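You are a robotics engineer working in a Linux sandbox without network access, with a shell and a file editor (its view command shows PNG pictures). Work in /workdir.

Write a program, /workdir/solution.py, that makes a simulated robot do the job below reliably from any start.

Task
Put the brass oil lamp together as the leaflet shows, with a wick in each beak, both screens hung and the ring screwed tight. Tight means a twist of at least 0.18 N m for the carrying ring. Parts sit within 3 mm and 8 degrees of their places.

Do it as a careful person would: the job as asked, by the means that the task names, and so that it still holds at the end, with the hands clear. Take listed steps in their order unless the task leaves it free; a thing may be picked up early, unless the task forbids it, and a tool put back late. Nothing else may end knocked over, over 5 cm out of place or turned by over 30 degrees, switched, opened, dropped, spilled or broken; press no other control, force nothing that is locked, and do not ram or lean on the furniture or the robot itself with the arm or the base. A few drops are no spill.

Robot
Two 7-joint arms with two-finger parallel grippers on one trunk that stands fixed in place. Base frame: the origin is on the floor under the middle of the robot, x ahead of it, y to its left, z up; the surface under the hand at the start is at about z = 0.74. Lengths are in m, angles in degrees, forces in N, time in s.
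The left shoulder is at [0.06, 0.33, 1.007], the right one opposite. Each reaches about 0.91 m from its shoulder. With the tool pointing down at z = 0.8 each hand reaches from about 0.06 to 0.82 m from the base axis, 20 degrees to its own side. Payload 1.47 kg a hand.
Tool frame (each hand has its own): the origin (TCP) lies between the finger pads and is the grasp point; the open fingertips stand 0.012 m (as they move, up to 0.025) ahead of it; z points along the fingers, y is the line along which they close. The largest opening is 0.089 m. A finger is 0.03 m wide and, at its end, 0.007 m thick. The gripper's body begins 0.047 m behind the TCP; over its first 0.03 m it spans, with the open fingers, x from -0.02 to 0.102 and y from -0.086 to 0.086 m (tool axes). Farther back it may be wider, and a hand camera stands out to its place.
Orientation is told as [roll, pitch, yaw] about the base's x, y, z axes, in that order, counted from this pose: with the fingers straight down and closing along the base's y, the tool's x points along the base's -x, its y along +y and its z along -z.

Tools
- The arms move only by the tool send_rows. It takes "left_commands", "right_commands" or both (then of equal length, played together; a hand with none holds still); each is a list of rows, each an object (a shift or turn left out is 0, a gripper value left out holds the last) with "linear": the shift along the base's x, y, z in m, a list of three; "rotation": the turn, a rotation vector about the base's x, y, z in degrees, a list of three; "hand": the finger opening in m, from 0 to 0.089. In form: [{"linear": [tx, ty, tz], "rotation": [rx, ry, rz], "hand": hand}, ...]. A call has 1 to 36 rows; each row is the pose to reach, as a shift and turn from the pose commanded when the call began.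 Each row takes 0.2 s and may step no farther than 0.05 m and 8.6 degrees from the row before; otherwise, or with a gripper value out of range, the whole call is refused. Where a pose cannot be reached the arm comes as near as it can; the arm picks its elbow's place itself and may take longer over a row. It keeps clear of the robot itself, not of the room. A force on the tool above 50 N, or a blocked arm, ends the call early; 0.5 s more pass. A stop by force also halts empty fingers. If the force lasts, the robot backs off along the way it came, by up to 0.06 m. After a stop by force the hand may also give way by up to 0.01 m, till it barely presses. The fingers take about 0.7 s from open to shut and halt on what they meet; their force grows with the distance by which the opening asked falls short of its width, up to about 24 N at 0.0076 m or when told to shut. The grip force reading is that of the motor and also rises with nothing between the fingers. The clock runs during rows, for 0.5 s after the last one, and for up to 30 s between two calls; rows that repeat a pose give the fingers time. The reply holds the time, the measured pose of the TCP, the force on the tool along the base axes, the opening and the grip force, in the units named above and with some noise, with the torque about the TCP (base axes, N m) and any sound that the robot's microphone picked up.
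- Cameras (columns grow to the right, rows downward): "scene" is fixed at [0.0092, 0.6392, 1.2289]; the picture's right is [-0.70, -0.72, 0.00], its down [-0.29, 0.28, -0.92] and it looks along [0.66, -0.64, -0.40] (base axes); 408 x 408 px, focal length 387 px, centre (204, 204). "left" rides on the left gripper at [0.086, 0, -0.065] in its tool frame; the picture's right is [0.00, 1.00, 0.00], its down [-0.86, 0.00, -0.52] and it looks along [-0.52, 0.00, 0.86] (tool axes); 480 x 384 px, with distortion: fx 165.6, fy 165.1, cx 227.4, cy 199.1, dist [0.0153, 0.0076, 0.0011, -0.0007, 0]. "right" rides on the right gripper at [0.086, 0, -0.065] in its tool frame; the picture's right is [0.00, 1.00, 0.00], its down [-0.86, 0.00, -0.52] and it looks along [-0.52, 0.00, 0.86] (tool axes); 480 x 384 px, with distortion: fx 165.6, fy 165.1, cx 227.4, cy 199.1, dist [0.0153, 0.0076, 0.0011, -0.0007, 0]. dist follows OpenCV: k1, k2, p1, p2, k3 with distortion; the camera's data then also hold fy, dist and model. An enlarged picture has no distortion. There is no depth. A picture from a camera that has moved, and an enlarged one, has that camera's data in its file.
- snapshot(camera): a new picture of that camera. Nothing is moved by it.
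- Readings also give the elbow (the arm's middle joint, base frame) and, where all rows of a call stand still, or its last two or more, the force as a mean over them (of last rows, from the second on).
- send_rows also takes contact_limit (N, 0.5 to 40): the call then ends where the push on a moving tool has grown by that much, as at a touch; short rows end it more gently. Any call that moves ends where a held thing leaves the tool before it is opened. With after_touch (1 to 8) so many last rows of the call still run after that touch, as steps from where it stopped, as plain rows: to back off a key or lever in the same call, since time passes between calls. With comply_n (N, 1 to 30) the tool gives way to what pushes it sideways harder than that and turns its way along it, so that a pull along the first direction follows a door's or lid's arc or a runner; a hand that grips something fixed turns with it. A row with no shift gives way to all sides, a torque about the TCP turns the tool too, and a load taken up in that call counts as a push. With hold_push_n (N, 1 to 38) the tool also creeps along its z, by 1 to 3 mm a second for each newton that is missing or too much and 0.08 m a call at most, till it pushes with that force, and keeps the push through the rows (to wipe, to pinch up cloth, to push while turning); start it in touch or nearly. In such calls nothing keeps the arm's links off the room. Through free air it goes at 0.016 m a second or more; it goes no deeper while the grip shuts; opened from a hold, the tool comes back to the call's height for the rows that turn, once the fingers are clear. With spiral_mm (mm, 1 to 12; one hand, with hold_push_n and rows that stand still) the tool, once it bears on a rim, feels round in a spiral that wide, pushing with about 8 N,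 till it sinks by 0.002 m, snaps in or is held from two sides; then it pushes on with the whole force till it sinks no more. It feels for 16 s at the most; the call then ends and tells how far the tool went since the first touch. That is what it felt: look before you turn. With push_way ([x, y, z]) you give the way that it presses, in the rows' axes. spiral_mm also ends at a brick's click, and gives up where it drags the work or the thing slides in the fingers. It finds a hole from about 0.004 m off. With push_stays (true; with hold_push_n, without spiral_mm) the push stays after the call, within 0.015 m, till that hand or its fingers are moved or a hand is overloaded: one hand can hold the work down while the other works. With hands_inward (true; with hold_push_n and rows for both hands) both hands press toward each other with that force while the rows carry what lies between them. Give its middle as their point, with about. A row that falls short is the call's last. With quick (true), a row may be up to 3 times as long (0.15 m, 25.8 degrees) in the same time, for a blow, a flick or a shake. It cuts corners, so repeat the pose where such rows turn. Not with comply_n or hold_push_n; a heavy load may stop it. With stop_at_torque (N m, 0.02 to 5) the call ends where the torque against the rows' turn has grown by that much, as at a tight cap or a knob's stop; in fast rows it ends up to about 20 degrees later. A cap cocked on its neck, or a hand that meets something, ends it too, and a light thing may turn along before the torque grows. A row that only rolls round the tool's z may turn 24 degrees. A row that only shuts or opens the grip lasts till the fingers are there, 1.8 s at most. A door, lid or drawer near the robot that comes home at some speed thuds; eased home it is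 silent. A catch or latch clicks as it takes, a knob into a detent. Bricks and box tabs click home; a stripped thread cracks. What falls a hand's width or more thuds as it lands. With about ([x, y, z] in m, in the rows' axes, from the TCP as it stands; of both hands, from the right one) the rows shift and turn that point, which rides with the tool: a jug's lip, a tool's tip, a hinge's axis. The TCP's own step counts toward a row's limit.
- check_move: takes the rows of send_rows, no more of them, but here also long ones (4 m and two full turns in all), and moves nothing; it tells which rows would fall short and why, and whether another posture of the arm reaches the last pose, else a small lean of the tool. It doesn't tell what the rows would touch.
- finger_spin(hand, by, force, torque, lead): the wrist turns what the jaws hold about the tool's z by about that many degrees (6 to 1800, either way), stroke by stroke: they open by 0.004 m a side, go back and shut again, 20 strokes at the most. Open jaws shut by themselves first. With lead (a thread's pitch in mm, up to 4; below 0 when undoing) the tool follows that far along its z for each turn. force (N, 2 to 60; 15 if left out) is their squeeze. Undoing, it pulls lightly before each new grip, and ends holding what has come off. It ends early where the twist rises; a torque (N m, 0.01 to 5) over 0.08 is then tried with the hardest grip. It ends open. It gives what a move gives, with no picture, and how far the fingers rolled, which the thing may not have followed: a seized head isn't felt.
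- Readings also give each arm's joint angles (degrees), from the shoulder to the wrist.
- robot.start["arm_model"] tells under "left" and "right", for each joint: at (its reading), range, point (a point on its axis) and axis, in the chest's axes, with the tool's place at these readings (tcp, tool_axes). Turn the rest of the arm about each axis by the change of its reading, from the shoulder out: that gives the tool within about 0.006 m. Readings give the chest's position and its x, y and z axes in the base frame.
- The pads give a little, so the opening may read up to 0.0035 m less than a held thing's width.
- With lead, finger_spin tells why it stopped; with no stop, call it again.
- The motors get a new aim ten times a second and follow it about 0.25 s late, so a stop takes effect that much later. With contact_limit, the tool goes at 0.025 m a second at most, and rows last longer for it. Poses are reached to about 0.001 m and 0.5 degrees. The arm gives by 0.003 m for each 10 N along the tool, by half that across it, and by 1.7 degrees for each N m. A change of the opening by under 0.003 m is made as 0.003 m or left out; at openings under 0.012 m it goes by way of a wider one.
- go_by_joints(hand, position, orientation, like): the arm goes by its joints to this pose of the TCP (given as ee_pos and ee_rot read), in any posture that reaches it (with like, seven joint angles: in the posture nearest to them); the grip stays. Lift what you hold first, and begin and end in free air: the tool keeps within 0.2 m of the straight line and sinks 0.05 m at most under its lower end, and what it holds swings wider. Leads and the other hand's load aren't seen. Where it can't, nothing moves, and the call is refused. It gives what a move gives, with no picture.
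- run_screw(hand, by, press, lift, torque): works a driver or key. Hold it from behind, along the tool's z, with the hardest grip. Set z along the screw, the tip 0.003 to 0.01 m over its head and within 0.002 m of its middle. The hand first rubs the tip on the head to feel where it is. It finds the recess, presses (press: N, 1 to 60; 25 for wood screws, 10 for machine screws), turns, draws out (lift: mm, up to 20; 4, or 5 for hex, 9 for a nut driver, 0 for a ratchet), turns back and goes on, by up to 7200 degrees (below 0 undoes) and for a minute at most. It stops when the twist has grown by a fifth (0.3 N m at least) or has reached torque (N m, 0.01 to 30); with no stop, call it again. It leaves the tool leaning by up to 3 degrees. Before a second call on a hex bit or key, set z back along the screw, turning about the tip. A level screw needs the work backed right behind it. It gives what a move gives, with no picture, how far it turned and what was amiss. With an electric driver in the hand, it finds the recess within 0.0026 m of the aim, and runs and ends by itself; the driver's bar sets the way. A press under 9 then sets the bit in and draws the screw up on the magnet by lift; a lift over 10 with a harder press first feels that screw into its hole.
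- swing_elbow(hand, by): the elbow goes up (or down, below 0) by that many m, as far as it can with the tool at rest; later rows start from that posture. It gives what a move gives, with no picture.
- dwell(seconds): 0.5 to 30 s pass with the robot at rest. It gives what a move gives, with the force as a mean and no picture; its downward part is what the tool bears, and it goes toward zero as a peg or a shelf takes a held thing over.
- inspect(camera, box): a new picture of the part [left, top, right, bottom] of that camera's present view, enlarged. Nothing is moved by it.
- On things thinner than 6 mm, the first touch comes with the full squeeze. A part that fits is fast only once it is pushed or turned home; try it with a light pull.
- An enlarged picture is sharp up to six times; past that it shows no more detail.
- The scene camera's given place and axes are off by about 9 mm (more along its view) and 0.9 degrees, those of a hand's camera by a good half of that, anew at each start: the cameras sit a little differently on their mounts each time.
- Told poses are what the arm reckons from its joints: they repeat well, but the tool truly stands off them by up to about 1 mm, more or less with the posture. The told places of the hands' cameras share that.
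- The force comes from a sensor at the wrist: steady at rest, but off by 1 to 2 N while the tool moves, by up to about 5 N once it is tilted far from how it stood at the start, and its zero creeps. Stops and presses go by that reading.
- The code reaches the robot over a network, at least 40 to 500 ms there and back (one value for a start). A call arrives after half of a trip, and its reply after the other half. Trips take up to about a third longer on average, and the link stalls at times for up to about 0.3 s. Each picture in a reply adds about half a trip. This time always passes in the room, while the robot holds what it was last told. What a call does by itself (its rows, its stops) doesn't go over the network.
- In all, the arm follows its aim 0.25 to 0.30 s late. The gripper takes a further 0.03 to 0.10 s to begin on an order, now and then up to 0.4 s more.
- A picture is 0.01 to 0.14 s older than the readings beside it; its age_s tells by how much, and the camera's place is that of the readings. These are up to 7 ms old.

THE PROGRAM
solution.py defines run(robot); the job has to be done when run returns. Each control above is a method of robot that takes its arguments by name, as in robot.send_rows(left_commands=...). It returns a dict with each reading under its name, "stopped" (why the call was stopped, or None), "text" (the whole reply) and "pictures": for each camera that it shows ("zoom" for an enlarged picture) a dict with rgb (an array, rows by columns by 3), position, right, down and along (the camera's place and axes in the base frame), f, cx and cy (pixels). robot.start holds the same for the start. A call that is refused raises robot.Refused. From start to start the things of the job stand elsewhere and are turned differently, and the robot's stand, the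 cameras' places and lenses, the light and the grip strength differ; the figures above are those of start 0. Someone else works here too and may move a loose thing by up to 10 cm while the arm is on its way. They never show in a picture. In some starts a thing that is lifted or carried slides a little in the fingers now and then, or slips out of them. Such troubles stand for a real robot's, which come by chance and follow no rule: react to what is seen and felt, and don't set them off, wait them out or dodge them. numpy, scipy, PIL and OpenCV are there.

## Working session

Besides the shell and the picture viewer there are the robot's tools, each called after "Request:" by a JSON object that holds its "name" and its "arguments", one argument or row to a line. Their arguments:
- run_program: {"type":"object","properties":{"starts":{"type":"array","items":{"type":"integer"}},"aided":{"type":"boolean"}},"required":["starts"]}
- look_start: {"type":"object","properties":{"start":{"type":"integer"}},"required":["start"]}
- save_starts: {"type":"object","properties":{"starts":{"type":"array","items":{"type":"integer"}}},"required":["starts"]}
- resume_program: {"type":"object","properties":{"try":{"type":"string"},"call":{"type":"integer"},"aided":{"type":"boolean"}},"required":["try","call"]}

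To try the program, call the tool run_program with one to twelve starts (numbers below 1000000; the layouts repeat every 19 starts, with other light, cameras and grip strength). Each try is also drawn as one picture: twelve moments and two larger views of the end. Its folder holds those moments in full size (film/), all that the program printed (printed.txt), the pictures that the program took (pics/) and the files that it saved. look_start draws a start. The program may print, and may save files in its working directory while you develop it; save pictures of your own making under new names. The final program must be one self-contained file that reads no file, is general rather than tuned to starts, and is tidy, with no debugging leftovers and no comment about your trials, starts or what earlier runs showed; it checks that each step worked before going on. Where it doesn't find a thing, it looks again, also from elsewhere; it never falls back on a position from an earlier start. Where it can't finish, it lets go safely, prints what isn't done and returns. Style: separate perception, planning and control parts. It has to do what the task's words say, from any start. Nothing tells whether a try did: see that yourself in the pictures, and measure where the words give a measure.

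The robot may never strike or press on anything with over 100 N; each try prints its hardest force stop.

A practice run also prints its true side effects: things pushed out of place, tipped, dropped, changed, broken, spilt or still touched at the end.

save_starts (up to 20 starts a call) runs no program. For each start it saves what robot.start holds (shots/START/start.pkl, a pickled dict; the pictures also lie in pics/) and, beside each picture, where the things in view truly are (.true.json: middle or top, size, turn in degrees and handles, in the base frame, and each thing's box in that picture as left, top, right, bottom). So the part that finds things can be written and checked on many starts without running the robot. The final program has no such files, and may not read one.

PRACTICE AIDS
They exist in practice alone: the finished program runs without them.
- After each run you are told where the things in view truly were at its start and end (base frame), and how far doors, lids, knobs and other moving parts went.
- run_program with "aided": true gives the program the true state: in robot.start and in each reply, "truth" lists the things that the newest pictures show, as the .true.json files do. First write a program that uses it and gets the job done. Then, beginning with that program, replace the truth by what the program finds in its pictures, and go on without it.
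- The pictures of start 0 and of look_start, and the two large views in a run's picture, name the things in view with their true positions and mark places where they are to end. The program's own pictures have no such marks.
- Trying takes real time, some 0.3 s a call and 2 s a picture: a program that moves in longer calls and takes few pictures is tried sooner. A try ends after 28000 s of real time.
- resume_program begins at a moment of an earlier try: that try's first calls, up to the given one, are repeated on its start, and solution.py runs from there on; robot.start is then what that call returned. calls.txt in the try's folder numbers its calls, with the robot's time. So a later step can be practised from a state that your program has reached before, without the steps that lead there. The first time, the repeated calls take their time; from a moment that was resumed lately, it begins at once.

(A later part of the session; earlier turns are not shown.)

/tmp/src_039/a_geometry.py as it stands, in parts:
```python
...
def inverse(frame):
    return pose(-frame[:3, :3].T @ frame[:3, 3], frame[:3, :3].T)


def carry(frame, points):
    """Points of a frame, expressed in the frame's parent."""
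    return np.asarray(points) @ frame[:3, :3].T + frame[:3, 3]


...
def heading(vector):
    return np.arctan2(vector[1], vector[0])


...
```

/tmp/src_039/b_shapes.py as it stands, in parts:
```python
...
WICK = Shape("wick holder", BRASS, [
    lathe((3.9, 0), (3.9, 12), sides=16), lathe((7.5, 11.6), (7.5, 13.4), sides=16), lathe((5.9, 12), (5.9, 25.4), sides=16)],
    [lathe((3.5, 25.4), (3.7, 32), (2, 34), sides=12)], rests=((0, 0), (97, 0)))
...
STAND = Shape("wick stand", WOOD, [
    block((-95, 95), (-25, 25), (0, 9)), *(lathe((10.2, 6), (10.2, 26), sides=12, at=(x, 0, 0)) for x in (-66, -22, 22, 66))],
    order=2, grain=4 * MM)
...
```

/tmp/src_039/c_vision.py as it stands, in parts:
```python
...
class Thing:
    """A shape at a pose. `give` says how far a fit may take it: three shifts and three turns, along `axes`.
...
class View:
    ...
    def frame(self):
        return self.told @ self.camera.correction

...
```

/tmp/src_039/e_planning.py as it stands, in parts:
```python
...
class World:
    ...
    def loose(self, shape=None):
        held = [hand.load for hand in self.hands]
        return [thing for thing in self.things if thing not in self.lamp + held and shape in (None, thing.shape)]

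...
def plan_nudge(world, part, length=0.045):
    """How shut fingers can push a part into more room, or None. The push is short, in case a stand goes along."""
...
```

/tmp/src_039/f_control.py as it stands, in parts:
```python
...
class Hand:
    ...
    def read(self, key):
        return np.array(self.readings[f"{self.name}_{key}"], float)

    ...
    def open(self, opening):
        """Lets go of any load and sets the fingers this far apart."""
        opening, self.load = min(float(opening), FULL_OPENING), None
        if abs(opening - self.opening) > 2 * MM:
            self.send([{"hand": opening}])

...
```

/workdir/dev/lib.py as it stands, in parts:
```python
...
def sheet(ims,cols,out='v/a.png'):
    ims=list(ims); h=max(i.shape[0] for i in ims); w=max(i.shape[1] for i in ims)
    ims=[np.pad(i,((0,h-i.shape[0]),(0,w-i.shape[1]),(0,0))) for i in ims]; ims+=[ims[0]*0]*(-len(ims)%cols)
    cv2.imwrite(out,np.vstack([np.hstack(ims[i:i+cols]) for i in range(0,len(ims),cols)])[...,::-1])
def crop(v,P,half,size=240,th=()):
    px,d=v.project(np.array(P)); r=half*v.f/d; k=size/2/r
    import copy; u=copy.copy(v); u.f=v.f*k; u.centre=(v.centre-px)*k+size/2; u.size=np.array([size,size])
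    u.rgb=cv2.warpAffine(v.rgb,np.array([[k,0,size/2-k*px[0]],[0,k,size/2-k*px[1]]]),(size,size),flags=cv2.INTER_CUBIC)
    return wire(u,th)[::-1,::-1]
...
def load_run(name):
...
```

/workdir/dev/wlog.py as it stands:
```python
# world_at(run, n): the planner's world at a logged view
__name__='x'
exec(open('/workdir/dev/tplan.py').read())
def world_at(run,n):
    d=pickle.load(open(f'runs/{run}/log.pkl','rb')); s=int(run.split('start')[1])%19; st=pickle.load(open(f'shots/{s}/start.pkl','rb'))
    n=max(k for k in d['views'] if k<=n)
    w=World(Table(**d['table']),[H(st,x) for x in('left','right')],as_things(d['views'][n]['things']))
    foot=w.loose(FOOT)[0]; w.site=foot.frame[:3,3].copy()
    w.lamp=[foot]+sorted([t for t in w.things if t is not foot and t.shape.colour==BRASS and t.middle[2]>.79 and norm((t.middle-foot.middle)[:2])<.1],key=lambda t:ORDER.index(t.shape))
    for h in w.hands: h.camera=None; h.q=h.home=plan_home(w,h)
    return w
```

```bash
cd /workdir && cat src/c_vision.py; python3 dev/ring.py $(ls runs | grep ^039_)
```

```text
# ======================================================================================
# Perception: pictures, outlines and pose fitting
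# ======================================================================================

FREE = np.array([1, 1, 1, 3, 3, 3.0])
UPRIGHT = np.array([1, 1, 0.05 * MM, 0.03 * DEG, 0.03 * DEG, 3])
MOUNT_PLAY = np.array([6 * MM, 6 * MM, 10 * MM] + [0.8 * DEG] * 3)
ARM_PLAY = np.array([1.5 * MM] * 3 + [0.15 * DEG] * 3)


@dataclass(eq=False)
class Thing:
    """A shape at a pose. `give` says how far a fit may take it: three shifts and three turns, along `axes`.

    It is not `certain` while it is being handled; `rest` is then the pose in which it lay.
    """
    shape: Shape
    frame: np.ndarray
    give: np.ndarray = field(default_factory=FREE.copy)
    axes: np.ndarray = field(default_factory=lambda: np.eye(3))
    support: float = 0.0
    seen: int = 0
    certain: bool = True
    rest: np.ndarray = None

    @property
    def middle(self):
        return carry(self.frame, self.shape.middle)

    @property
    def cloud(self):
        return np.c_[carry(self.frame, self.shape.cloud[:, :3]), self.shape.cloud[:, 3]]


@dataclass(eq=False)
class Camera:
    """A hand's camera: where the robot says it rides, what fits add to that, and the table's colour in it."""
    told: np.ndarray
    lens: tuple
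    size: np.ndarray
    correction: np.ndarray = field(default_factory=pose)
    play: np.ndarray = field(default_factory=MOUNT_PLAY.copy)
    table_colour: np.ndarray = None

    @classmethod
    def of(cls, picture, tool):
        return cls(inverse(tool) @ picture_pose(picture), (picture["f"], picture["cx"], picture["cy"]),
                   np.array(picture["rgb"].shape[1::-1]))

    def window(self, tool, points):
        """The part of the camera's field, of the same format, that shows the points from this tool pose."""
        local = carry(inverse(tool @ self.told @ self.correction), points)
        pixels = np.clip(self.lens[0] * local[:, :2] / np.maximum(local[:, 2:], 0.01) + self.lens[1:], 0, self.size)
        low, high = pixels.min(axis=0), pixels.max(axis=0)
        size = self.size / 96 * np.clip(np.ceil(96 * np.max((high - low) / self.size)), 16, 96)
        corner = np.clip((low + high - size) // 2, 0, self.size - size)
        return np.r_[corner, corner + size]


def picture_pose(picture):
    axes = np.array([picture["right"], picture["down"], picture["along"]], float).T
    return pose(picture["position"], Rotation.from_matrix(axes).as_matrix())


def ramp(values, low, high):
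    return np.clip((values - low) / (high - low), 0, 1)


class View:
    """Enlarged pictures from one place of a hand's camera, joined. `blinds` are the hands, as boxes."""

    def __init__(self, pictures, camera, blinds):
        self.camera, self.blinds = camera, blinds
        self.told, self.f = picture_pose(pictures[0]), pictures[0]["f"]
        centres = np.array([(picture["cx"], picture["cy"]) for picture in pictures]) - 0.5
        self.centre = centres.max(axis=0)
        self.size = (self.centre - centres.min(axis=0) + pictures[0]["rgb"].shape[1::-1]).astype(int)
        self.rgb = np.zeros((*self.size[::-1], 3), np.uint8)
        for picture, centre in zip(pictures, centres):
            shift = np.c_[np.eye(2), self.centre - centre]
            cv2.warpAffine(picture["rgb"], shift, self.size.tolist(), self.rgb, borderMode=cv2.BORDER_TRANSPARENT)

    @property
    def frame(self):
        return self.told @ self.camera.correction

    def loosen(self):
        """Gives the view a camera of its own, which a fit may shift by what the two arms disagree."""
        self.told, self.camera = self.frame, replace(self.camera, correction=np.eye(4), play=ARM_PLAY)
        return self.camera

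    def project(self, points):
        """Pixels and depths of points."""
        local = carry(inverse(self.frame), points)
        return self.f * local[..., :2] / np.maximum(local[..., 2:], 1e-3) + self.centre, local[..., 2]

    def meet(self, pixels, heights):
        """Where the rays through pixels reach these heights."""
        frame = self.frame
        rays = np.c_[(np.atleast_2d(pixels) - self.centre) / self.f, np.ones(len(np.atleast_2d(pixels)))] @ frame[:3, :3].T
        return frame[:3, 3] + rays * ((heights - frame[2, 3]) / np.minimum(rays[:, 2], -1e-3))[:, None]

    def holds(self, pixels, margin=0):
        return np.all((pixels >= margin) & (pixels <= self.size - 1 - margin), axis=-1)

    @cached_property
    def colours(self):
        """For each material: how much each pixel looks like it (0 to 1), and a channel that steps at its edges."""
        rgb = cv2.GaussianBlur(self.rgb.astype(np.float32), (0, 0), 0.7)
        red, green, blue = cv2.split(rgb / self.camera.table_colour.astype(np.float32))
        yellow, ruddy = (green - blue) / (green + 0.12), (red - green) / (green + 0.12)
        glint = np.maximum(ramp(rgb[..., 0], 240, 252) * ramp(rgb[..., 1], 228, 248), ramp(green, 1.38, 1.52))
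        wood = ramp(ruddy - 0.55 * yellow, 0.05, 0.13) * ramp(yellow, -0.08, -0.02)
        brass = np.maximum(ramp(yellow, 0.14, 0.34) * (1 - wood), glint)
        paper = ramp(-yellow, 0.03, 0.09) * ramp(yellow, -0.3, -0.22) * ramp(green, 0.3, 0.45)
        board = ramp(-abs(yellow - 0.02), -0.11, -0.06) * ramp(-abs(ruddy), -0.08, -0.04) * ramp(green, 0.3, 0.45)
        return {BRASS: (brass, np.maximum(green - blue + 0.35 * (green - red), 0.45 * glint)), WOOD: (wood, wood),
                PAPER: (paper, paper), BOARD: (board, board)}

    @cached_property
    def detail(self):
        """How sharply the colour changes at each pixel."""
        logs = np.log(cv2.GaussianBlur(self.rgb.astype(np.float32), (0, 0), 0.8) + 20)
        return np.minimum(cv2.morphologyEx(logs, cv2.MORPH_GRADIENT, np.ones((3, 3))).mean(axis=2), 0.25)

    def hulls(self, shape, frame):
        """The pixels of a shape's vertices, and for each piece in view the vertices on its outline."""
        pixels, depths = self.project(carry(frame, shape.vertices))
        low, high = np.minimum.reduceat(pixels, shape.ends[:-1]), np.maximum.reduceat(pixels, shape.ends[:-1])
        shown = np.all((high > 0) & (low < self.size), axis=1) & (np.minimum.reduceat(depths, shape.ends[:-1]) > 0.02)
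        flat = pixels.astype(np.float32)
        return pixels, {i: shape.ends[i] + cv2.convexHull(flat[shape.ends[i]:shape.ends[i + 1]], returnPoints=False)[:, 0]
                        for i in np.flatnonzero(shown)}

    def may_show(self, thing):
        pixel, depth = self.project(thing.middle)
        reach = thing.shape.radius
        return depth > -reach and (depth < 2 * reach or self.holds(pixel, -2 * self.f * reach / depth))

    def cover(self, things):
        """The mask of the pixels that the things cover."""
        mask = np.zeros(self.size[::-1], np.uint8)
        for thing in things:
            if self.may_show(thing):
                paint(mask, *self.hulls(thing.shape, thing.frame))
        return mask

    def hidden(self, points, things=()):
        """Which points a hand or one of the wooden things hides."""
        poses, halves = merged([self.blinds] + [(thing.frame @ thing.shape.boxes[0], thing.shape.boxes[1] - MM) for thing in things])
        eye = self.frame[:3, 3]
        origins = np.einsum("bi,bij->bj", eye - poses[:, :3, 3], poses[:, :3, :3])
        rates = 1 / (np.einsum("ni,bij->nbj", points - eye, poses[:, :3, :3]) + 1e-12)
        near, far = (-halves - origins) * rates, (halves - origins) * rates
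        enter, leave = np.minimum(near, far).max(axis=2), np.maximum(near, far).min(axis=2)
        return np.any((enter < leave) & (enter < 1) & (enter > 0), axis=1)


def paint(mask, pixels, hulls):
    for hull in hulls.values():
        cv2.fillConvexPoly(mask, np.round(np.clip(pixels[hull], -2e4, 2e4) * 8).astype(np.int32), 1, shift=3)


def lookup(image, pixels, interpolation=cv2.INTER_LINEAR):
    pixels = np.asarray(pixels, np.float32)
    grid = pixels.reshape(len(pixels), -1, 2)
    found = cv2.remap(image, grid, None, interpolation, borderMode=cv2.BORDER_REPLICATE)
    return found.reshape(pixels.shape[:-1] + image.shape[2:])


@dataclass
class Edges:
    """Points of an outline: where they are, their pixels and outward directions, and what the picture says."""
    points: np.ndarray
    pixels: np.ndarray
    normals: np.ndarray
    between: np.ndarray
    offsets: np.ndarray = None
    weights: np.ndarray = None


def trace(thing, view, clutter, wooden, spacing=4.0):
    """The points of a thing's outline that should show against another colour, or None."""
    if not view.may_show(thing):
        return None
    pixels, hulls = view.hulls(thing.shape, thing.frame)
    own = [hull for i, hull in hulls.items() if i < len(thing.shape.pieces)]
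    if not own:
        return None
    a, b = np.concatenate(own), np.concatenate([np.roll(hull, -1) for hull in own])
    lengths = norm(pixels[b] - pixels[a])
    run = np.cumsum(lengths)
    stations = np.arange(spacing / 2, run[-1], spacing)
    k = np.searchsorted(run, stations)
    a, b, share = a[k], b[k], (1 - (run[k] - stations) / lengths[k])[:, None]
    vertices = carry(thing.frame, thing.shape.vertices)
    points = vertices[a] * (1 - share) + vertices[b] * share
    spots, normals = view.project(points)[0], unit(pixels[b] - pixels[a])[:, ::-1] * (1, -1)
    keep = np.flatnonzero(view.holds(spots, 5))
    if len(keep) == 0:
        return None
    mask = clutter.copy()
    paint(mask, pixels, hulls)
    probes = spots[keep, None] + normals[keep, None] * np.array([2.0, 4.0])[:, None]
    keep = keep[~lookup(mask, probes, cv2.INTER_NEAREST).any(axis=1)]
    if len(keep):
        keep = keep[~view.hidden(points[keep], wooden)]
    if len(keep) < 4:
        return None
    return Edges(points[keep], spots[keep], normals[keep], np.c_[a, b, share][keep])


def seek(edges, view, colour, reach):
    """Finds, along each outline point's normal, where the colour ends. `reach` is in pixels."""
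    likeness, channel = view.colours[colour]
    steps = np.arange(-np.ceil(reach) - 3, np.ceil(reach) + 4)
    across = edges.normals[:, ::-1] * (1, -1)
    line = edges.pixels[:, None] + edges.normals[:, None] * steps[:, None]
    likeness = sum(lookup(likeness, line + side * across[:, None]) for side in (-0.7, 0.7)) / 2
    channel = sum(lookup(channel, line + side * across[:, None]) for side in (-0.7, 0.7)) / 2
    contrast = (likeness[:, 1:-5] + likeness[:, 2:-4] - likeness[:, 4:-2] - likeness[:, 5:-1]) / 2
    best = np.argmax(contrast * (1 - 0.5 * (steps[3:-3] / (reach + 1)) ** 2), axis=1)
    rows = np.arange(len(best))
    window = best[:, None] + np.arange(6)
    slopes = np.maximum(-np.diff(channel, axis=1), 0)[rows[:, None], window] ** 2 + 1e-9
    edges.offsets = (slopes * (steps[window] + 0.5)).sum(axis=1) / slopes.sum(axis=1)
    edges.weights = ramp(contrast[rows, best], 0.15, 0.5)
    return edges


def leverage(edges, view):
    """Pixels along the normal that each outline point moves for each metre along x, y and z."""
    frame = view.frame
    local = carry(inverse(frame), edges.points)
    rates = np.c_[edges.normals, -np.sum(edges.normals * local[:, :2], axis=1) / local[:, 2]]
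    return (view.f * rates / local[:, 2:]) @ frame[:3, :3].T


def surroundings(thing, view, scene):
    """The mask of what is not to be mistaken for the thing in a view, and the wooden things that may hide it."""
    others = [other for other in scene if other is not thing and other.shape.colour != PAPER]
    near = [other for other in others if other.shape.colour == BRASS or thing.shape.colour != BRASS]
    return cv2.dilate(view.cover(near), np.ones((3, 3))), [other for other in others if other.shape.colour == WOOD]


def fit(things, views, scene, reaches=(6, 4, 2, 1.5, 1), cameras=()):
    """Moves the things (and the given cameras) until their outlines meet the edges in the views.

    `reaches` are the search widths in mm, one for each round. Afterwards each thing's `support` is
    the share of its outline that lies on an edge, and `seen` the number of points that count.
    """
    size = 6 * (len(things) + len(cameras))
    pairs = [(i, view, surroundings(thing, view, scene)) for i, thing in enumerate(things)
             for view in views if view.may_show(thing)]
    anchors = [thing.frame for thing in things]
    springs = [np.kron(np.eye(2), thing.axes) / thing.give for thing in things] + [np.diag(1 / c.play) for c in cameras]
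    stiffness = block_diag(*[spring @ spring.T for spring in springs])
    damping = np.diag(np.tile([1 / (5 * MM)] * 3 + [1 / (6 * DEG)] * 3, size // 6) ** 2)
    for reach in (*reaches, None):
        blocks, hits = [], np.zeros((len(things), 2))
        for i, view, around_it in pairs:
            edges = trace(things[i], view, *around_it)
            if edges is None:
                continue
            per_mm = view.f * MM / np.median(view.project(edges.points)[1])
            width = max((reach or 1) * per_mm, 2.5)
            seek(edges, view, things[i].shape.colour, width)
            hits[i] += np.sum(edges.weights * (abs(edges.offsets) < max(1.5, 0.7 * per_mm))), len(edges.weights)
            rates = leverage(edges, view)
            columns, rows = list(range(6 * i, 6 * i + 6)), [rates, np.cross(edges.points - things[i].middle, rates)]
            if view.camera in cameras:
                first = 6 * (len(things) + cameras.index(view.camera))
                turn, eye = view.frame[:3, :3], view.frame[:3, 3]
                columns += range(first, first + 6)
                rows += [-rates @ turn, -np.cross(edges.points - eye, rates) @ turn]
            blocks.append((columns, np.hstack(rows), edges, width, max(0.8, 0.25 * per_mm)))
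        if reach is None:
            break
        pulls = [np.r_[carry(a, t.shape.middle) - t.middle, turn_between(t.frame, a)] for t, a in zip(things, anchors)]
        pulls += [-np.r_[c.correction[:3, 3], turn_between(np.eye(4), c.correction)] for c in cameras]
        step = np.zeros(size)
        for narrowing in (0.7, 0.45, 0.3):
            normal, right = stiffness + damping, stiffness @ np.concatenate(pulls)
            for columns, rows, edges, width, noise in blocks:
                misses = (edges.offsets - rows @ step[columns]) / max(narrowing * width, noise)
                weighted = rows * (edges.weights / (1 + misses ** 2) ** 2 / (2 * noise) ** 2)[:, None]
                normal[np.ix_(columns, columns)] += weighted.T @ rows
                right[columns] += weighted.T @ edges.offsets
            step = np.linalg.solve(normal, right)
        step = step.reshape(-1, 6)
        for thing, move in zip(things, step):
            thing.frame = twist(move, thing.middle) @ thing.frame
        for camera, move in zip(cameras, step[len(things):]):
            camera.correction = camera.correction @ twist(move)
    for thing, (good, count) in zip(things, hits):
        thing.support, thing.seen = good / max(count, 1), int(count)

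039_start200 strokes 1 Tz [-1, 0, 1, -1, -1, -1, 0, 2, -1, -1, -1, -1, 0, -3, -2, -1, -1, 1, -2, -2, -2, 0, 1, -2, -3, -2, -1, 2, -1, -3, -2, -1, 0, -1, -2, -1, -1, -4, -1, -1, -1, -2, -17, -1, 2, 21, 23, 31, -2, -1] Fxy max 2
039_start201 strokes 1 Tz [3, 1, 3, 0, 0, 0, 1, 3, 0, 0, 0, 2, 2, 0, -1, -1, 0, 2, 0, 0, 0, 1, 2, 0, -1, 0, 2, 3, 0, -1, 0, 2, 3, 0, 0, 1, 1, 0, 0, -1, 0, 0, -16, 0, 0, 21, 26, 31, 0, -1] Fxy max 4
039_start202 strokes 1 Tz [2, 0, 3, 1, 1, 0, 1, 3, 0, 0, 1, 0, 4, 0, 0, 1, 1, 4, 0, 0, 0, 2, 3, 1, 0, 1, 1, 4, 0, 1, 0, 1, 4, 1, 1, -1, 1, 9, 1, 1, 1, 4, 13, 1, 1, 28, 30, 0, 1] Fxy max 1
039_start203 strokes 1 Tz [6, 5, 7, 4, 4, 4, 5, 7, 4, 4, 4, 5, 6, 3, 4, 4, 5, 7, 4, 5, 4, 5, 7, 4, 5, 4, 5, 7, 4, 5, 4, 5, 6, 4, 4, 4, 6, 13, 5, 5, 5, 9, -13, 3, 4, 26, 28, 37, 4, 4] Fxy max 3
039_start204 strokes 1 Tz [0, -2, -1, -4, -3, -3, -2, -1, -3, -3, -3, -3, -1, -4, -4, -4, -4, 0, -3, -3, -3, -1, -1, -3, -3, -3, -3, 0, -2, -2, -3, -2, 0, -2, -3, -3, -1, 5, -3, -3, -3, 0, 6, -2, -1, 16, 18, 28, 32, -1, -3] Fxy max 2
039_start205 strokes 1 Tz [6, 3, 6, 3, 4, 3, 5, 7, 4, 3, 3, 5, 6, 3, 4, 4, 4, 5, 4, 3, 4, 5, 7, 4, 4, 4, 5, 6, 4, 4, 4, 6, 6, 4, 4, 4, 4, 13, 4, 4, 5, 7, -2, 3, 3, 26, 27, 29, 39, 4, 4] Fxy max 2
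039_start206 strokes 1 Tz [3, 0, 3, 1, 0, 1, 2, 3, 1, 1, 0, 0, 2, 1, 0, 0, 3, 4, 0, 1, 1, 1, 4, 1, 0, 0, 1, 4, 1, 0, 1, 0, 3, 0, 1, 1, 2, 8, 1, 2, 0, 6, -12, 0, -1, 21, 24, 30, 1, 1] Fxy max 2
039_start208 strokes 1 Tz [-2, -3, -2, -4, -4, -3, -4, -2, -4, -5, -4, -3, -3, -5, -4, -4, -4, -3, -4, -5, -4, -3, -3, -5, -5, -5, -5, -3, -5, -5, -5, -4, -1, -4, -5, -4, -3, 3, -5, -5, -4, 0, -17, -5, -3, 12, 18, 22, 29, -5, -5] Fxy max 6
039_start209 strokes 1 Tz [5, 2, 5, 2, 2, 2, 4, 4, 2, 1, 1, 4, 4, 1, 1, 2, 3, 5, 2, 2, 2, 2, 5, 2, 2, 2, 4, 4, 2, 3, 2, 4, 5, 3, 3, 3, 3, 10, 2, 3, 3, 3, -11, 3, 1, 25, 25, 29, 32, 3, 3] Fxy max 2
039_start210 strokes 1 Tz [3, -1, 1, -1, -1, -1, 0, 1, -1, -2, -1, -1, 2, -1, -2, -2, 0, 1, -1, -1, -1, 0, 1, -1, 0, -2, 0, 1, -1, -1, -1, -2, 1, -1, -1, -1, 0, 6, -1, -1, -1, 4, -11, -1, -2, 21, 22, 32, -1, -1] Fxy max 2
039_start211 strokes 1 Tz [2, -1, 0, 0, -2, -2, -1, 2, -1, -2, -2, -2, 0, -1, -1, -2, 0, 1, -2, -3, -2, -1, 1, -2, -3, -2, -2, 2, -2, -1, -1, -1, 1, -2, -3, -3, -2, -3, -2, -1, -2, -1, -17, -2, -9, 21, 21, 26, 35, -2, -2] Fxy max 5
```

```bash
cd /workdir && grep -n "MISHAP\|STOCK\|^REST\|^NUDGE\|SEATED\|PLAN_CL" runs/039_start207/log.txt | head -40; sed -n 312,345p runs/039_start207/log.txt | cut -c1-220; cat dev/tplan.py; cat dev/tloose.py; diff /tmp/src_036/e_planning.py src/e_planning.py
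```

```text
38:STOCK missing []
111:SEATED baluster True d[ 0.  -0.  -0.2] r[-0.   0.1 -0.2] s0.94/35
145:SEATED drip dish True d[0.  0.1 1.6] r[1.4 0.7 0.3] s0.85/231
177:SEATED bead None d[-0.  0. -0.] r[0. 0. 0.] s0.75/4
210:SEATED oil font True d[-0.1 -0.3  0. ] r[-0.1 -0.1 -0.2] s0.97/220
241:SEATED wick holder True d[ 0.2 -0.3 -0.2] r[-0.   0.1 -0.1] s0.87/26
273:SEATED wick holder True d[-0.2 -0.1 -0.1] r[-0.   0.1  0.1] s0.99/14
301:SEATED wick holder True d[ 0.3 -0.   0.3] r[ 0.1  0.3 -0.1] s0.87/23
315:REST#41 wick holder n4 [ 437.6 -349.8  759.1] t97 m0.58 []
317:PLAN_CLEARING 
318:NUDGE <right grip [] cost 3.1 at [ 459.8 -351.3  855.6] z[-0.4 -0.1 -0.9]> 
324:TAKE_STOCK 
365:REST#50 wick holder n4 [ 435.3 -376.3  758.9] t98 m0.48 []
367:STOCK missing [] holder[ 435.3 -376.3  758.9]t98
380:REST#51 wick holder n4 [ 435.3 -376.1  758.9] t97 m0.45 []
382:PLAN_CLEARING 
383:MISHAP in mount_next no hand can get the wick holder to its seat
384:TAKE_STOCK 
413:STOCK missing []
426:REST#61 wick holder n4 [ 435.1 -376.3  758.9] t97 m0.52 []
428:PLAN_CLEARING 
429:MISHAP in mount_next no hand can get the wick holder to its seat
430:TAKE_STOCK 
459:STOCK missing []
472:REST#71 wick holder n4 [ 435.2 -376.2  758.9] t97 m0.49 []
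474:PLAN_CLEARING 
475:MISHAP in mount_next no hand can get the wick holder to its seat
476:TAKE_STOCK 
505:STOCK missing []
518:REST#81 wick holder n4 [ 435.2 -376.1  758.7] t98 m0.46 []
520:PLAN_CLEARING 
521:MISHAP in mount_next no hand can get the wick holder to its seat
522:TAKE_STOCK 
551:STOCK missing []
564:REST#91 wick holder n4 [ 435.2 -376.   758.7] t97 m0.45 []
566:PLAN_CLEARING 
567:MISHAP in mount_next no hand can get the wick holder to its seat
568:TAKE_STOCK 
597:STOCK missing []
610:REST#101 wick holder n4 [ 435.1 -376.   759. ] t98 m0.50 []
  235 t451 r zoom [187, 172, 267, 236] 
  236 t454 r joints  P[ 482.9 -342.8  907.5] F[-0.4  0.1  0.6] T[-1. -8.  0.] g88.6 
  237 t454 r zoom [189, 173, 269, 237] 
REST#41 wick holder n4 [ 437.6 -349.8  759.1] t97 m0.58 []
   rivals [(False, np.float64(0.58), 97), (True, np.float64(0.59), 97)]
PLAN_CLEARING 
NUDGE <right grip [] cost 3.1 at [ 459.8 -351.3  855.6] z[-0.4 -0.1 -0.9]> 
  238 t468 r rows n=1 P[ 482.9 -342.8  907.5] F[-0.5  0.4  0.4] T[-6. -9.  0.] g0.0 
  239 t470 r joints  P[ 454.3 -310.4  856.1] F[-0.2  0.6  0.4] T[-6. -6.  3.] g0.0 
  240 t476 r rows n=27 contact_limit=4 P[ 453.  -310.9  770.5] F[-0.5  0.4  1.7] T[ -1. -12.   3.] g0.0 
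  241 t480 r rows n=17 contact_limit=8 P[ 461.4 -361.4  770.3] F[-0.8  0.4  0.2] T[ -2. -13.   1.] g0.0 
  242 t482 r rows n=6 P[ 459.5 -351.6  855.3] F[-0.8  0.2  0.4] T[  0. -13.   0.] g0.0 
TAKE_STOCK 
  243 t484 r joints  P[ 310.1 -379.7 1109.7] F[-0.4  0.1  0.4] T[-2. -6. -2.] g0.0 
  244 t486 r rows n=1 P[ 309.9 -380.1 1110. ] F[-0.3  0.   0.3] T[-1. -5. -1.] g88.9 
  245 t491 l joints  P[ 449.2  111.5 1062.4] F[-0.1  0.2 -0.5] T[-3.  0.  0.] g88.9 
  246 t491 l zoom [32, 70, 232, 230] 
  247 t491 l zoom [222, 70, 422, 230] 
  248 t493 l joints  P[ 576.5   58.  1074.9] F[ 0.   0.  -0.4] T[ 1. -1.  1.] g88.9 
  249 t493 l zoom [32, 70, 232, 230] 
  250 t493 l zoom [222, 70, 422, 230] 
  251 t497 l joints  P[ 695.9   96.3 1050.7] F[-0.3  0.2 -0.4] T[-3. -5.  0.] g88.9 
  252 t497 l zoom [32, 70, 232, 230] 
  253 t497 l zoom [222, 70, 422, 230] 
  254 t499 l joints  P[ 555.8  143.  1060.2] F[-0.6  0.3 -0.5] T[-3. -7.  1.] g88.9 
  255 t499 l zoom [32, 70, 232, 230] 
  256 t499 l zoom [222, 70, 422, 230] 
  257 t501 l joints  P[ 309.8  380.2 1109.9] F[-0.3  0.4 -0.2] T[-6. -4.  1.] g88.9 
  258 t503 r joints  P[ 388.1 -373.9  954.4] F[-0.6 -0.1  0.3] T[  2. -11.  -4.] g88.9 
  259 t506 r joints  P[ 448.5 -367.5 1062.6] F[-0.4  0.5  0.5] T[-9. -8. -1.] g88.9 
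  260 t506 r zoom [32, 70, 232, 230] 
  261 t506 r zoom [222, 70, 422, 230] 
  262 t510 r joints  P[ 491.  -359.6  876.7] F[-0.3  0.2  0.2] T[ 0. -6.  0.] g88.9 
  263 t514 r joints  P[ 575.3 -314.3 1074.5] F[-0.4  0.3  0.3] T[-6. -7. -1.] g88.9 
exec(open('/workdir/dev/lib.py').read())
class H:
    def __init__(s,st,n):
        s.name=n; s.side=1 if n=='left' else -1; s.chain=Chain(st['arm_model'][n],pose(st['chest position'])); s.opening=.089; s.load=None
        s.home=s.q=s.chain.postures([tool_pose([.3,s.side*.36,1.12],[0,0,180])])[0][0]
def world(s):
    d=pickle.load(open(f'dev/scene{s}.pkl','rb')); st=pickle.load(open(f'shots/{s}/start.pkl','rb'))
    w=World(Table(**d['table']),[H(st,n) for n in('left','right')],[Thing(NAMED[n],f) for n,f in d['things']]); w.lamp=w.loose(FOOT)
    for t in w.things:
        if t.shape is not LEAFLET: settle(t)
    for h in w.hands: h.camera=None; h.q=h.home=plan_home(w,h)
    return w
def do(w,p,seat):
    part=p.target; shape=part.shape; h=p.hand; h.load=part; q=plan_place(h,w.free_space(h,w.lamp),shape,seat,p.grip); out=f'{h.name[0]}{GRIPS[shape].index(p.grip)}/{p.cost:.1f}'
    if not q or q.cost>PASSING:
        o=w.other(h); sp=w.free_space(o,w.lamp,[part]); on=[plan_place(o,sp,shape,seat,g) for g in GRIPS[shape]]
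        m=plan_meeting(w,h,part,p.grip,on)
        if m: q=[x for x in on if x and x.grip is m[1].grip][0]; out+=f'>{GRIPS[shape].index(q.grip)}/{m[0].cost:.1f}'
    h.load=None
    if not q: return out+'/NOPLACE'
    if seat.host: part.frame=seat.frame; w.lamp.append(part)
    else: part.frame=q.way[-1]@inverse(q.grip.tool); settle(part)
    return out+f'/{q.cost:.1f}'
def sim(s,w=None):
    w=w or world(s); t0=time.time(); w.site,aside=choose_site(w); out=f'{s} site {w.site[:2]} aside {[a.shape.name for a in aside]}'
    for h in w.hands: h.q=h.home=plan_home(w,h)
    for a in aside: p=plan_aside(w,a); out+=' '+(do(w,*p) if p else 'NONE')
    if norm(w.site-w.lamp[0].frame[:3,3])>.002:
        p=plan_shift(w); out+=f' shift {p and (p.hand.name[0],round(float(p.cost),1))}'; w.lamp[0].frame=pose(w.site)
    out+=' |'
    for _ in range(18):
        shape=next_shape(w)
        if not shape: break
        parts=w.loose(shape); seats=free_seats(w,shape); p=plan_fetch(w,parts,seats); tag=shape.name.split()[-1][:3]
        if not p: p=plan_clearing(w,parts,seats); tag+=f'!CLEAR({p and p[0].target.shape.name})'
        if not p: parts[0].frame=seats[0].frame; w.lamp.append(parts[0]); out+=f' {tag}:NONE'
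        else: out+=f' {tag}:'+do(w,*p)
    print(out,f't={time.time()-t0:.0f}',flush=True)
if __name__=='__main__':
    for s in map(int,sys.argv[1:]): sim(s)
# random fallen wicks near the wood: is there any plan?
exec(open('/workdir/dev/wlog.py').read())
rng=np.random.default_rng(int(sys.argv[1])); runs=sorted(glob.glob('runs/034_start*')); out=Counter()
for k in range(int(sys.argv[2])):
    run=runs[rng.integers(len(runs))][5:]; L=open(f'runs/{run}/log.txt').read().split('\n')
    i=[j for j,l in enumerate(L) if l.startswith('MOUNT_NEXT wick')][-1]; n=int(next(l for l in L[i:] if re.match(r'  \d+ t',l)).split()[0])
    w=world_at(run,n); wicks=w.loose(WICK)
    if not wicks: continue
    for x in wicks[1:]: w.things.remove(x)
    part=wicks[0]; others=[t for t in w.things if t is not part]; tree=cKDTree(cloud_of(others)[:,:3]); frames=[f for f in resting_poses(WICK,False) if f[2,2]<.9]
    wood=[t for t in others if t.shape.colour==WOOD]
    while True:
        host=wood[int(rng.random()<.35)]; f=pose((*(host.middle[:2]+rng.uniform(-.12,.12,2)),.74))@about_z(rng.uniform(0,15))@frames[rng.integers(len(frames))]
        t=Thing(WICK,f); g=tree.query(t.cloud[:,:3])[0].min()
        if 1.5*MM<g<8*MM and w.table.holds(t.middle,.03) and distances_to([host],t.cloud).min()<.01: break
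    part.frame=f; settle(part); t0=time.time(); seats=free_seats(w,WICK)
    kind='fetch' if plan_fetch(w,[part],seats) else 'clear' if plan_clearing(w,[part],seats) else 'nudge' if plan_nudge(w,part) else 'NONE'
    out[kind]+=1; print(k,run,n,kind,part.middle*1000,round(time.time()-t0),flush=True)
    if kind=='NONE': pickle.dump((run,n,part.frame),open(f'/tmp/none_{sys.argv[1]}_{k}.pkl','wb'))
print(out)
422a423,429
> def neighbours(world, parts):
>     """The loose parts that lie close to these, the closest first."""
>     points = cloud_of(parts)
>     gaps = {thing: distances_to([thing], points).min() for thing in world.loose() if thing.shape in GRIPS and thing not in parts}
>     return sorted((thing for thing in gaps if gaps[thing] < 0.05), key=gaps.get)
> 
> 
429,431c436
<     points = cloud_of(parts)
<     gaps = {thing: distances_to([thing], points).min() for thing in world.loose() if thing.shape in GRIPS and thing not in parts}
<     crowding = sorted((thing for thing in gaps if gaps[thing] < 0.05), key=gaps.get)
---
>     crowding = neighbours(world, parts)
441a447,479
> def push_ways(world, part, length):
>     """The ways in which a part can slide this far along the table, among them those along its nearest neighbour, and their costs."""
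>     things, points = [thing for thing in world.things if thing is not part], part.cloud[:, :3]
>     obstacles = cloud_of(things)[:, :3]
>     tree = cKDTree(obstacles[obstacles[:, 2] > points[:, 2].min() + 2 * MM])
>     neighbour = things[np.argmin(distances_to(things, points).min(axis=1))]
>     for way in carry(spin(Z, heading(neighbour.frame[:2, 0])), np.c_[circle(1, 12), np.zeros(12)]):
>         end = part.middle + length * way
>         touching = [np.mean(tree.query(points + share * length * way, distance_upper_bound=2.5 * MM)[0] < np.inf)
>                     for share in (0, 0.12, 0.3, 0.6, 1)]
>         if max(touching) < 1.3 * touching[0] + 0.015 and world.table.holds(end, part.shape.radius):
>             room = distances_to(things, points + length * way).min()
>             crowding = 30 * max(0.05 - room, 0) + 30 * max(0.2 - norm((end - world.site)[:2]), 0)
>             crowding += sum(PASSING / 2 for edge in (0.01, 0.025, 0.04) if not world.table.holds(end, part.shape.radius + edge))
>             yield way, crowding + PASSING * world.attempts[tuple(way.round(1))]
> 
> 
> @cache
> def pushers(band_mm):
>     """Poses of shut fingers that push along x with their lowest band, from the origin, and half the width of that band."""
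>     points, tools, halves = hand_shape(0).cloud[:, :3], [], []
>     for yaw, lean in itertools.product(range(0, 360, 30), (0, 25, 45)):
>         for roll in range(0, 360 if lean else 1, 90):
>             tool = about_z(yaw) @ spin(Y, lean * DEG) @ TOOL_DOWN @ about_z(roll)
>             tips, body = carry(tool, points[points[:, 2] > -0.03]), carry(tool, points[points[:, 2] < -0.045])
>             tips = tips[tips[:, 2] < tips[:, 2].min() + band_mm * MM]
>             low, high = tips.min(axis=0), tips.max(axis=0)
>             if body[:, 2].min() > low[2] + 0.015:
>                 tools.append(pose(-np.array([high[0], (low[1] + high[1]) / 2, low[2]])) @ tool)
>                 halves.append((high[1] - low[1]) / 2)
>     return np.array(tools), np.array(halves)
> 
> 
445,451c483,485
<     things = [thing for thing in world.things if thing is not part]
<     obstacles, top = cloud_of(things)[:, :3], points[:, 2].max() - table.top
<     tree = cKDTree(obstacles[obstacles[:, 2] > points[:, 2].min() + 2 * MM])
<     heights = [1.5 * MM] + [height for height in (12 * MM, min(top - 7 * MM, 0.03)) if 11 * MM < height < top - 6 * MM]
<     turns = np.array([about_z(yaw) @ spin(Y, lean * DEG) @ TOOL_DOWN @ about_z(roll) @ pose(-fingertip(0.0) * Z)
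<                       for yaw in range(0, 360, 30) for lean in (0, 25, 45) for roll in range(0, 360 if lean else 1, 90)])
<     turns[:, 2, 3] -= (turns[:, 2, :3] @ box_corners(boxes).T).min(axis=1) + turns[:, 2, 3]
---
>     top = points[:, 2].max() - table.top
>     heights = [2 * MM] + [height for height in (12 * MM, min(top - 7 * MM, 0.03)) if 11 * MM < height < top - 6 * MM]
>     steps = [(0, 0.085), (0, 0.03), (0, 0), (0.03, 0), (length + 0.006, 0), (length - 0.004, 0.085)]
453,475c487,507
<     for way in np.c_[circle(1, 12), np.zeros(12)]:
<         end = part.middle + length * way
<         gaps = [tree.query(points + share * length * way, distance_upper_bound=0.01)[0].min() for share in (0, 0.25, 0.6, 1)]
<         if min(gaps[1:]) < min(gaps[0], 3 * MM) or not table.holds(end, part.shape.radius + 0.02):
<             continue
<         room = distances_to(things, points + length * way).min()
<         crowding = 30 * max(0.05 - room, 0) + 30 * max(0.2 - norm((end - world.site)[:2]), 0)
<         crowding += PASSING * world.attempts[tuple(way.round(1))]
<         start = (part.middle + way * (np.min((points - part.middle) @ way) - 0.021)) * (1, 1, 0)
<         steps = [(0, 0.085), (0, 0.03), (0, 0), (0.03, 0), (length + 0.01, 0), (length, 0.085)]
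<         for height in heights:
<             ways.append(np.stack([pose(start + along * way + (table.top + height + up) * Z) @ turns for along, up in steps], axis=1))
<             costs.append(crowding + 40 * height + 2 * (1 + turns[:, 2, 2]) + 0.7 * (1 - abs(turns[:, :3, 1] @ way)))
<     options = []
<     for hand in world.hands if ways else ():
<         space, order = world.free_space(hand, ignoring=[part]), np.argsort(np.concatenate(costs))
<         paths = np.concatenate(ways)[order]
<         totals = np.concatenate(costs)[order] + tightness(box_gap(paths[:, 2], boxes, part.cloud), 5 * MM)
<         totals += tightness(way_gap(space, paths, boxes))
<         usable = np.argsort(totals)[:min(np.isfinite(totals).sum(), 60)]
<         options.append(cheapest(Reach(totals[k] + strain, hand, part, None, 0.0, paths[k], posture)
<                                 for k, posture, strain in zip(usable, *best_postures(space, paths[usable])) if np.isfinite(strain)))
<     return cheapest(option for option in options if option and passable(world, option))
---
>     for way, cost in push_ways(world, part, length):
>         start = pose((part.middle + way * (np.min((points - part.middle) @ way) - 0.006)) * (1, 1, 0)) @ spin(Z, heading(way))
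>         for height, side in itertools.product(heights, (0, -1, 1)):
>             tools, halves = pushers(max(round((part.middle[2] - table.top - height) / MM), 4))
>             tools = backed(tools, Y * side * (halves[:, None] - 3 * MM), [1])[:, 0]
>             ways.append(np.stack([start @ pose((along, 0, table.top + height + up)) @ tools for along, up in steps], axis=1))
>             costs.append(cost + 40 * height + 0.5 * abs(side) + 2 * (1 + tools[:, 2, 2]) + 70 * np.maximum(0.016 - halves, 0))
>     if not ways:
>         return None
>     ways, costs = np.concatenate(ways), np.concatenate(costs)
>     for batch in np.array_split(np.argsort(costs), len(costs) // 400 + 1):
>         options, paths = [], ways[batch]
>         for hand in world.hands:
>             space = world.free_space(hand, ignoring=[part])
>             totals = costs[batch] + tightness(np.minimum(way_gap(space, paths, boxes), 3 * box_gap(paths[:, 2], boxes, part.cloud)))
>             usable = np.argsort(totals)[:min(np.isfinite(totals).sum(), 60)]
>             options.append(cheapest(Reach(totals[k] + strain, hand, part, None, 0.0, paths[k], posture)
>                                     for k, posture, strain in zip(usable, *best_postures(space, paths[usable])) if np.isfinite(strain)))
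>         if best := cheapest(option for option in options if option and passable(world, option)):
>             return best
>     return None
```

```bash
cd /workdir && export OMP_NUM_THREADS=1 OPENBLAS_NUM_THREADS=1 && cat > /tmp/t207.py <<'E'
exec(open('/workdir/dev/wlog.py').read())
d,view,cams=load_run('039_start207')
ns=sorted(d['views']); print([n for n in ns if 225<n<300])
for n in (237,300):
    w=world_at('039_start207',n); p=w.loose(WICK)[0]; s=w.loose(STAND)[0]
    print(n,'wick in stand',carry(inverse(s.frame),p.middle)*1000,'axis',p.frame[:3,2]@s.frame[:3,:3],'stand',s.middle*1000,np.degrees(heading(s.frame[:2,0])))
    print([(t.shape.name,(t.middle*1000).round()) for t in w.loose()], vars(w.table))
ims=[]
L=[e for e in d['log'] if e['kind']=='rest']
for e in L[:3]:
    for n in e['views'][:4]:
        v=view(n); ims.append(crop(v,e['after'][:3,3],.06,300,[Thing(WICK,e['after'])]))
sheet(ims,4)
E
python3 /tmp/t207.py; ls runs | grep -E "start(17|36|55|74|93|112|131|150|207)$"
```

```text
[228, 231, 235, 237, 247, 250, 253, 256, 261, 265, 268, 271, 273, 276, 280, 282, 284, 287, 291, 293, 297]
237 wick in stand [ 12.72 -21.47  18.65] axis [ 0.9  -0.43 -0.11] stand [ 418.47 -366.23  753.01] 98.63445930223605
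[('wick stand', array([ 418., -366.,  753.])), ('screen rest', array([ 638., -351.,  772.])), ('cover', array([577., 212., 753.])), ('screen arm', array([ 669., -600.,  751.])), ('screen', array([ 627., -491.,  747.])), ('screen', array([ 724., -418.,  758.])), ('carrying ring', array([ 519., -275.,  748.])), ('wick holder', array([ 438., -350.,  759.])), ('leaflet', array([ 923., -429.,  874.]))] {'front': np.float64(0.34200000000000025), 'back': np.float64(1.066000000000001), 'right': np.float64(-0.7479999999999998), 'left': np.float64(0.4720000000000013), 'top': 0.74}
300 wick in stand [-10.36 -15.94  18.85] axis [-0.42 -0.9  -0.12] stand [ 418.01 -368.17  753.01] 98.5485161587194
[('wick stand', array([ 418., -368.,  753.])), ('screen rest', array([ 638., -351.,  772.])), ('cover', array([577., 211., 753.])), ('screen arm', array([ 669., -600.,  751.])), ('screen', array([ 627., -491.,  747.])), ('screen', array([ 724., -418.,  758.])), ('carrying ring', array([ 519., -275.,  748.])), ('leaflet', array([ 923., -429.,  874.])), ('wick holder', array([ 435., -376.,  759.]))] {'front': np.float64(0.34200000000000025), 'back': np.float64(1.066000000000001), 'right': np.float64(-0.7479999999999998), 'left': np.float64(0.4720000000000013), 'top': 0.74}
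014_start17
025_start17
031_start74
033_start74
034_start74
034_start93
035_start112
035_start131
035_start150
039_start207
```

View /workdir/v/a.png

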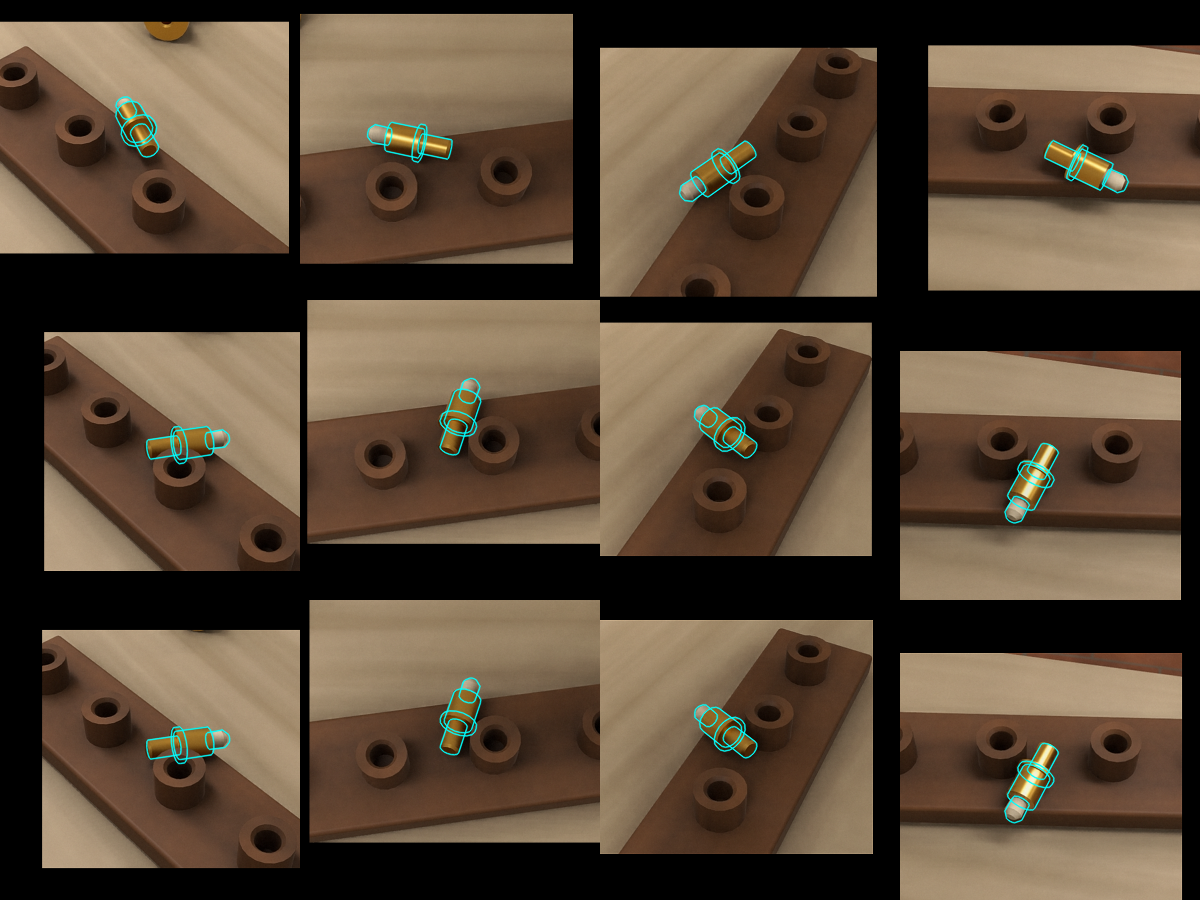

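```bash
cd /workdir && export OMP_NUM_THREADS=1 OPENBLAS_NUM_THREADS=1 && for r in 035_start112 035_start131 035_start150 034_start93 034_start74 033_start74; do echo $r; grep -n "MISHAP\|STOCK m\|^REST\|^NUDGE" runs/$r/log.txt | cut -c1-170| head -8; done; cat > /tmp/t207.py <<'E'
exec(open('/workdir/dev/wlog.py').read())
_pw=push_ways
for n in (237,300):
    w=world_at('039_start207',n); p=w.loose(WICK)[0]; s=w.loose(STAND)[0]
    for way,cost in list(_pw(w,p,.045)):
        push_ways=lambda *a:[(way,cost)]
        t0=time.time(); r=plan_nudge(w,p)
        print(n,way@s.frame[:3,:3],round(cost,2),r and (r.hand.name,round(r.cost,2),carry(inverse(s.frame),r.way[2][:3,3])*1000,r.way[2][:3,2]@s.frame[:3,:3],r.way[2][:3,1]@s.frame[:3,:3]),round(time.time()-t0))
E
python3 /tmp/t207.py
```

```text
035_start112
37:STOCK missing []
67:MISHAP in pick the foot is not where it was
68:MISHAP in shift_foot the foot is not where it was
69:MISHAP in make_room the foot is not where it was
101:STOCK missing []
365:REST#58 wick holder n4 [ 437.2 -350.2  757.9] t97 m0.67 [([0.437, -0.35, 0.759], 97)]
368:NUDGE <right grip [] cost 3.1 at [ 454.2 -343.6  871.8] z[-0.7  0.  -0.7]> 
415:REST#67 wick holder n4 [ 437.1 -350.2  757.8] t97 m0.66 [([0.437, -0.35, 0.759], 97)]
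035_start131
37:STOCK missing []
321:REST#41 wick holder n4 [ 437.5 -349.3  759.3] t97 m0.62 [([0.437, -0.35, 0.759], 97)]
035_start150
39:STOCK missing []
69:MISHAP in pick the foot is not where it was
70:MISHAP in shift_foot the foot is not where it was
71:MISHAP in make_room the foot is not where it was
105:STOCK missing []
365:REST#58 wick holder n4 [ 436.8 -350.2  758.8] t97 m0.65 [([0.437, -0.35, 0.759], 97)]
368:NUDGE <right grip [] cost 3.1 at [ 453.8 -343.6  872.7] z[-0.7  0.  -0.7]> 
417:REST#67 wick holder n4 [ 436.8 -350.2  758.8] t97 m0.63 [([0.437, -0.35, 0.759], 97)]
034_start93
38:STOCK missing []
188:MISHAP in pick the oil font is not where it was
189:MISHAP in mount_next the oil font is not where it was
224:REST#33 oil font n2 [794.9 273.5 754.9] t0 m0.91 [([0.795, 0.274, 0.755], 0)]
226:STOCK missing [] font[794.9 273.5 755. ]t0
368:REST#54 wick holder n4 [ 436.1 -350.5  759.6] t98 m0.66 [([0.437, -0.35, 0.759], 97)]
371:NUDGE <right grip [] cost 3.1 at [ 471.1 -381.5  873.6] z[-0.7  0.  -0.7]> 
419:REST#61 wick holder n4 [ 435.1 -357.   759.9] t98 m0.63 [([0.436, -0.357, 0.759], 97)]
034_start74
38:STOCK missing []
312:REST#41 wick holder n4 [ 435.5 -349.8  759. ] t98 m0.67 [([0.437, -0.35, 0.759], 97)]
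315:NUDGE <right grip [] cost 3.1 at [ 470.4 -380.9  872.9] z[-0.7  0.  -0.7]> 
362:REST#48 wick holder n4 [ 437.1 -366.3  758.9] t98 m0.64 [([0.438, -0.366, 0.759], 97)]
364:STOCK missing [] holder[ 437.1 -366.3  758.9]t98
033_start74
38:STOCK missing []
80:MISHAP in shift_foot the foot has not got to the site
81:MISHAP in make_room the foot has not got to the site
114:STOCK missing []
346:MISHAP in mount_next no hand can get the wick holder to its seat
376:STOCK missing []
379:MISHAP in mount_next no hand can get the wick holder to its seat
409:STOCK missing []
237 [ 1.  0. -0.] 1.5 ('right', np.float64(3.1), array([-24.24, -43.14,  30.56]), array([-0.  ,  0.42, -0.91]), array([-1., -0.,  0.])) 1
237 [-1. -0.  0.] 1.5 ('right', np.float64(3.09), array([ 48.82, -43.14,  30.55]), array([-0.  ,  0.42, -0.91]), array([-1., -0.,  0.])) 1
237 [-0.87 -0.5   0.  ] 1.25 None 2
237 [-0.5  -0.87  0.  ] 0.76 None 2
237 [-0. -1. -0.] 0.6 None 2
237 [ 0.5  -0.87 -0.  ] 0.89 ('left', np.float64(4.73), array([ 1.92, -4.4 , 47.46]), array([-0.61,  0.35, -0.71]), array([ 0.5 ,  0.87, -0.  ])) 2
237 [ 0.87 -0.5  -0.  ] 1.25 None 2
300 [ 0.5   0.87 -0.  ] 3.5 None 1
300 [-0.5  -0.87  0.  ] 1.11 None 2
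300 [-0. -1. -0.] 0.93 None 2
300 [ 0.5  -0.87 -0.  ] 1.11 None 1
300 [ 0.87 -0.5  -0.  ] 1.49 None 2
```

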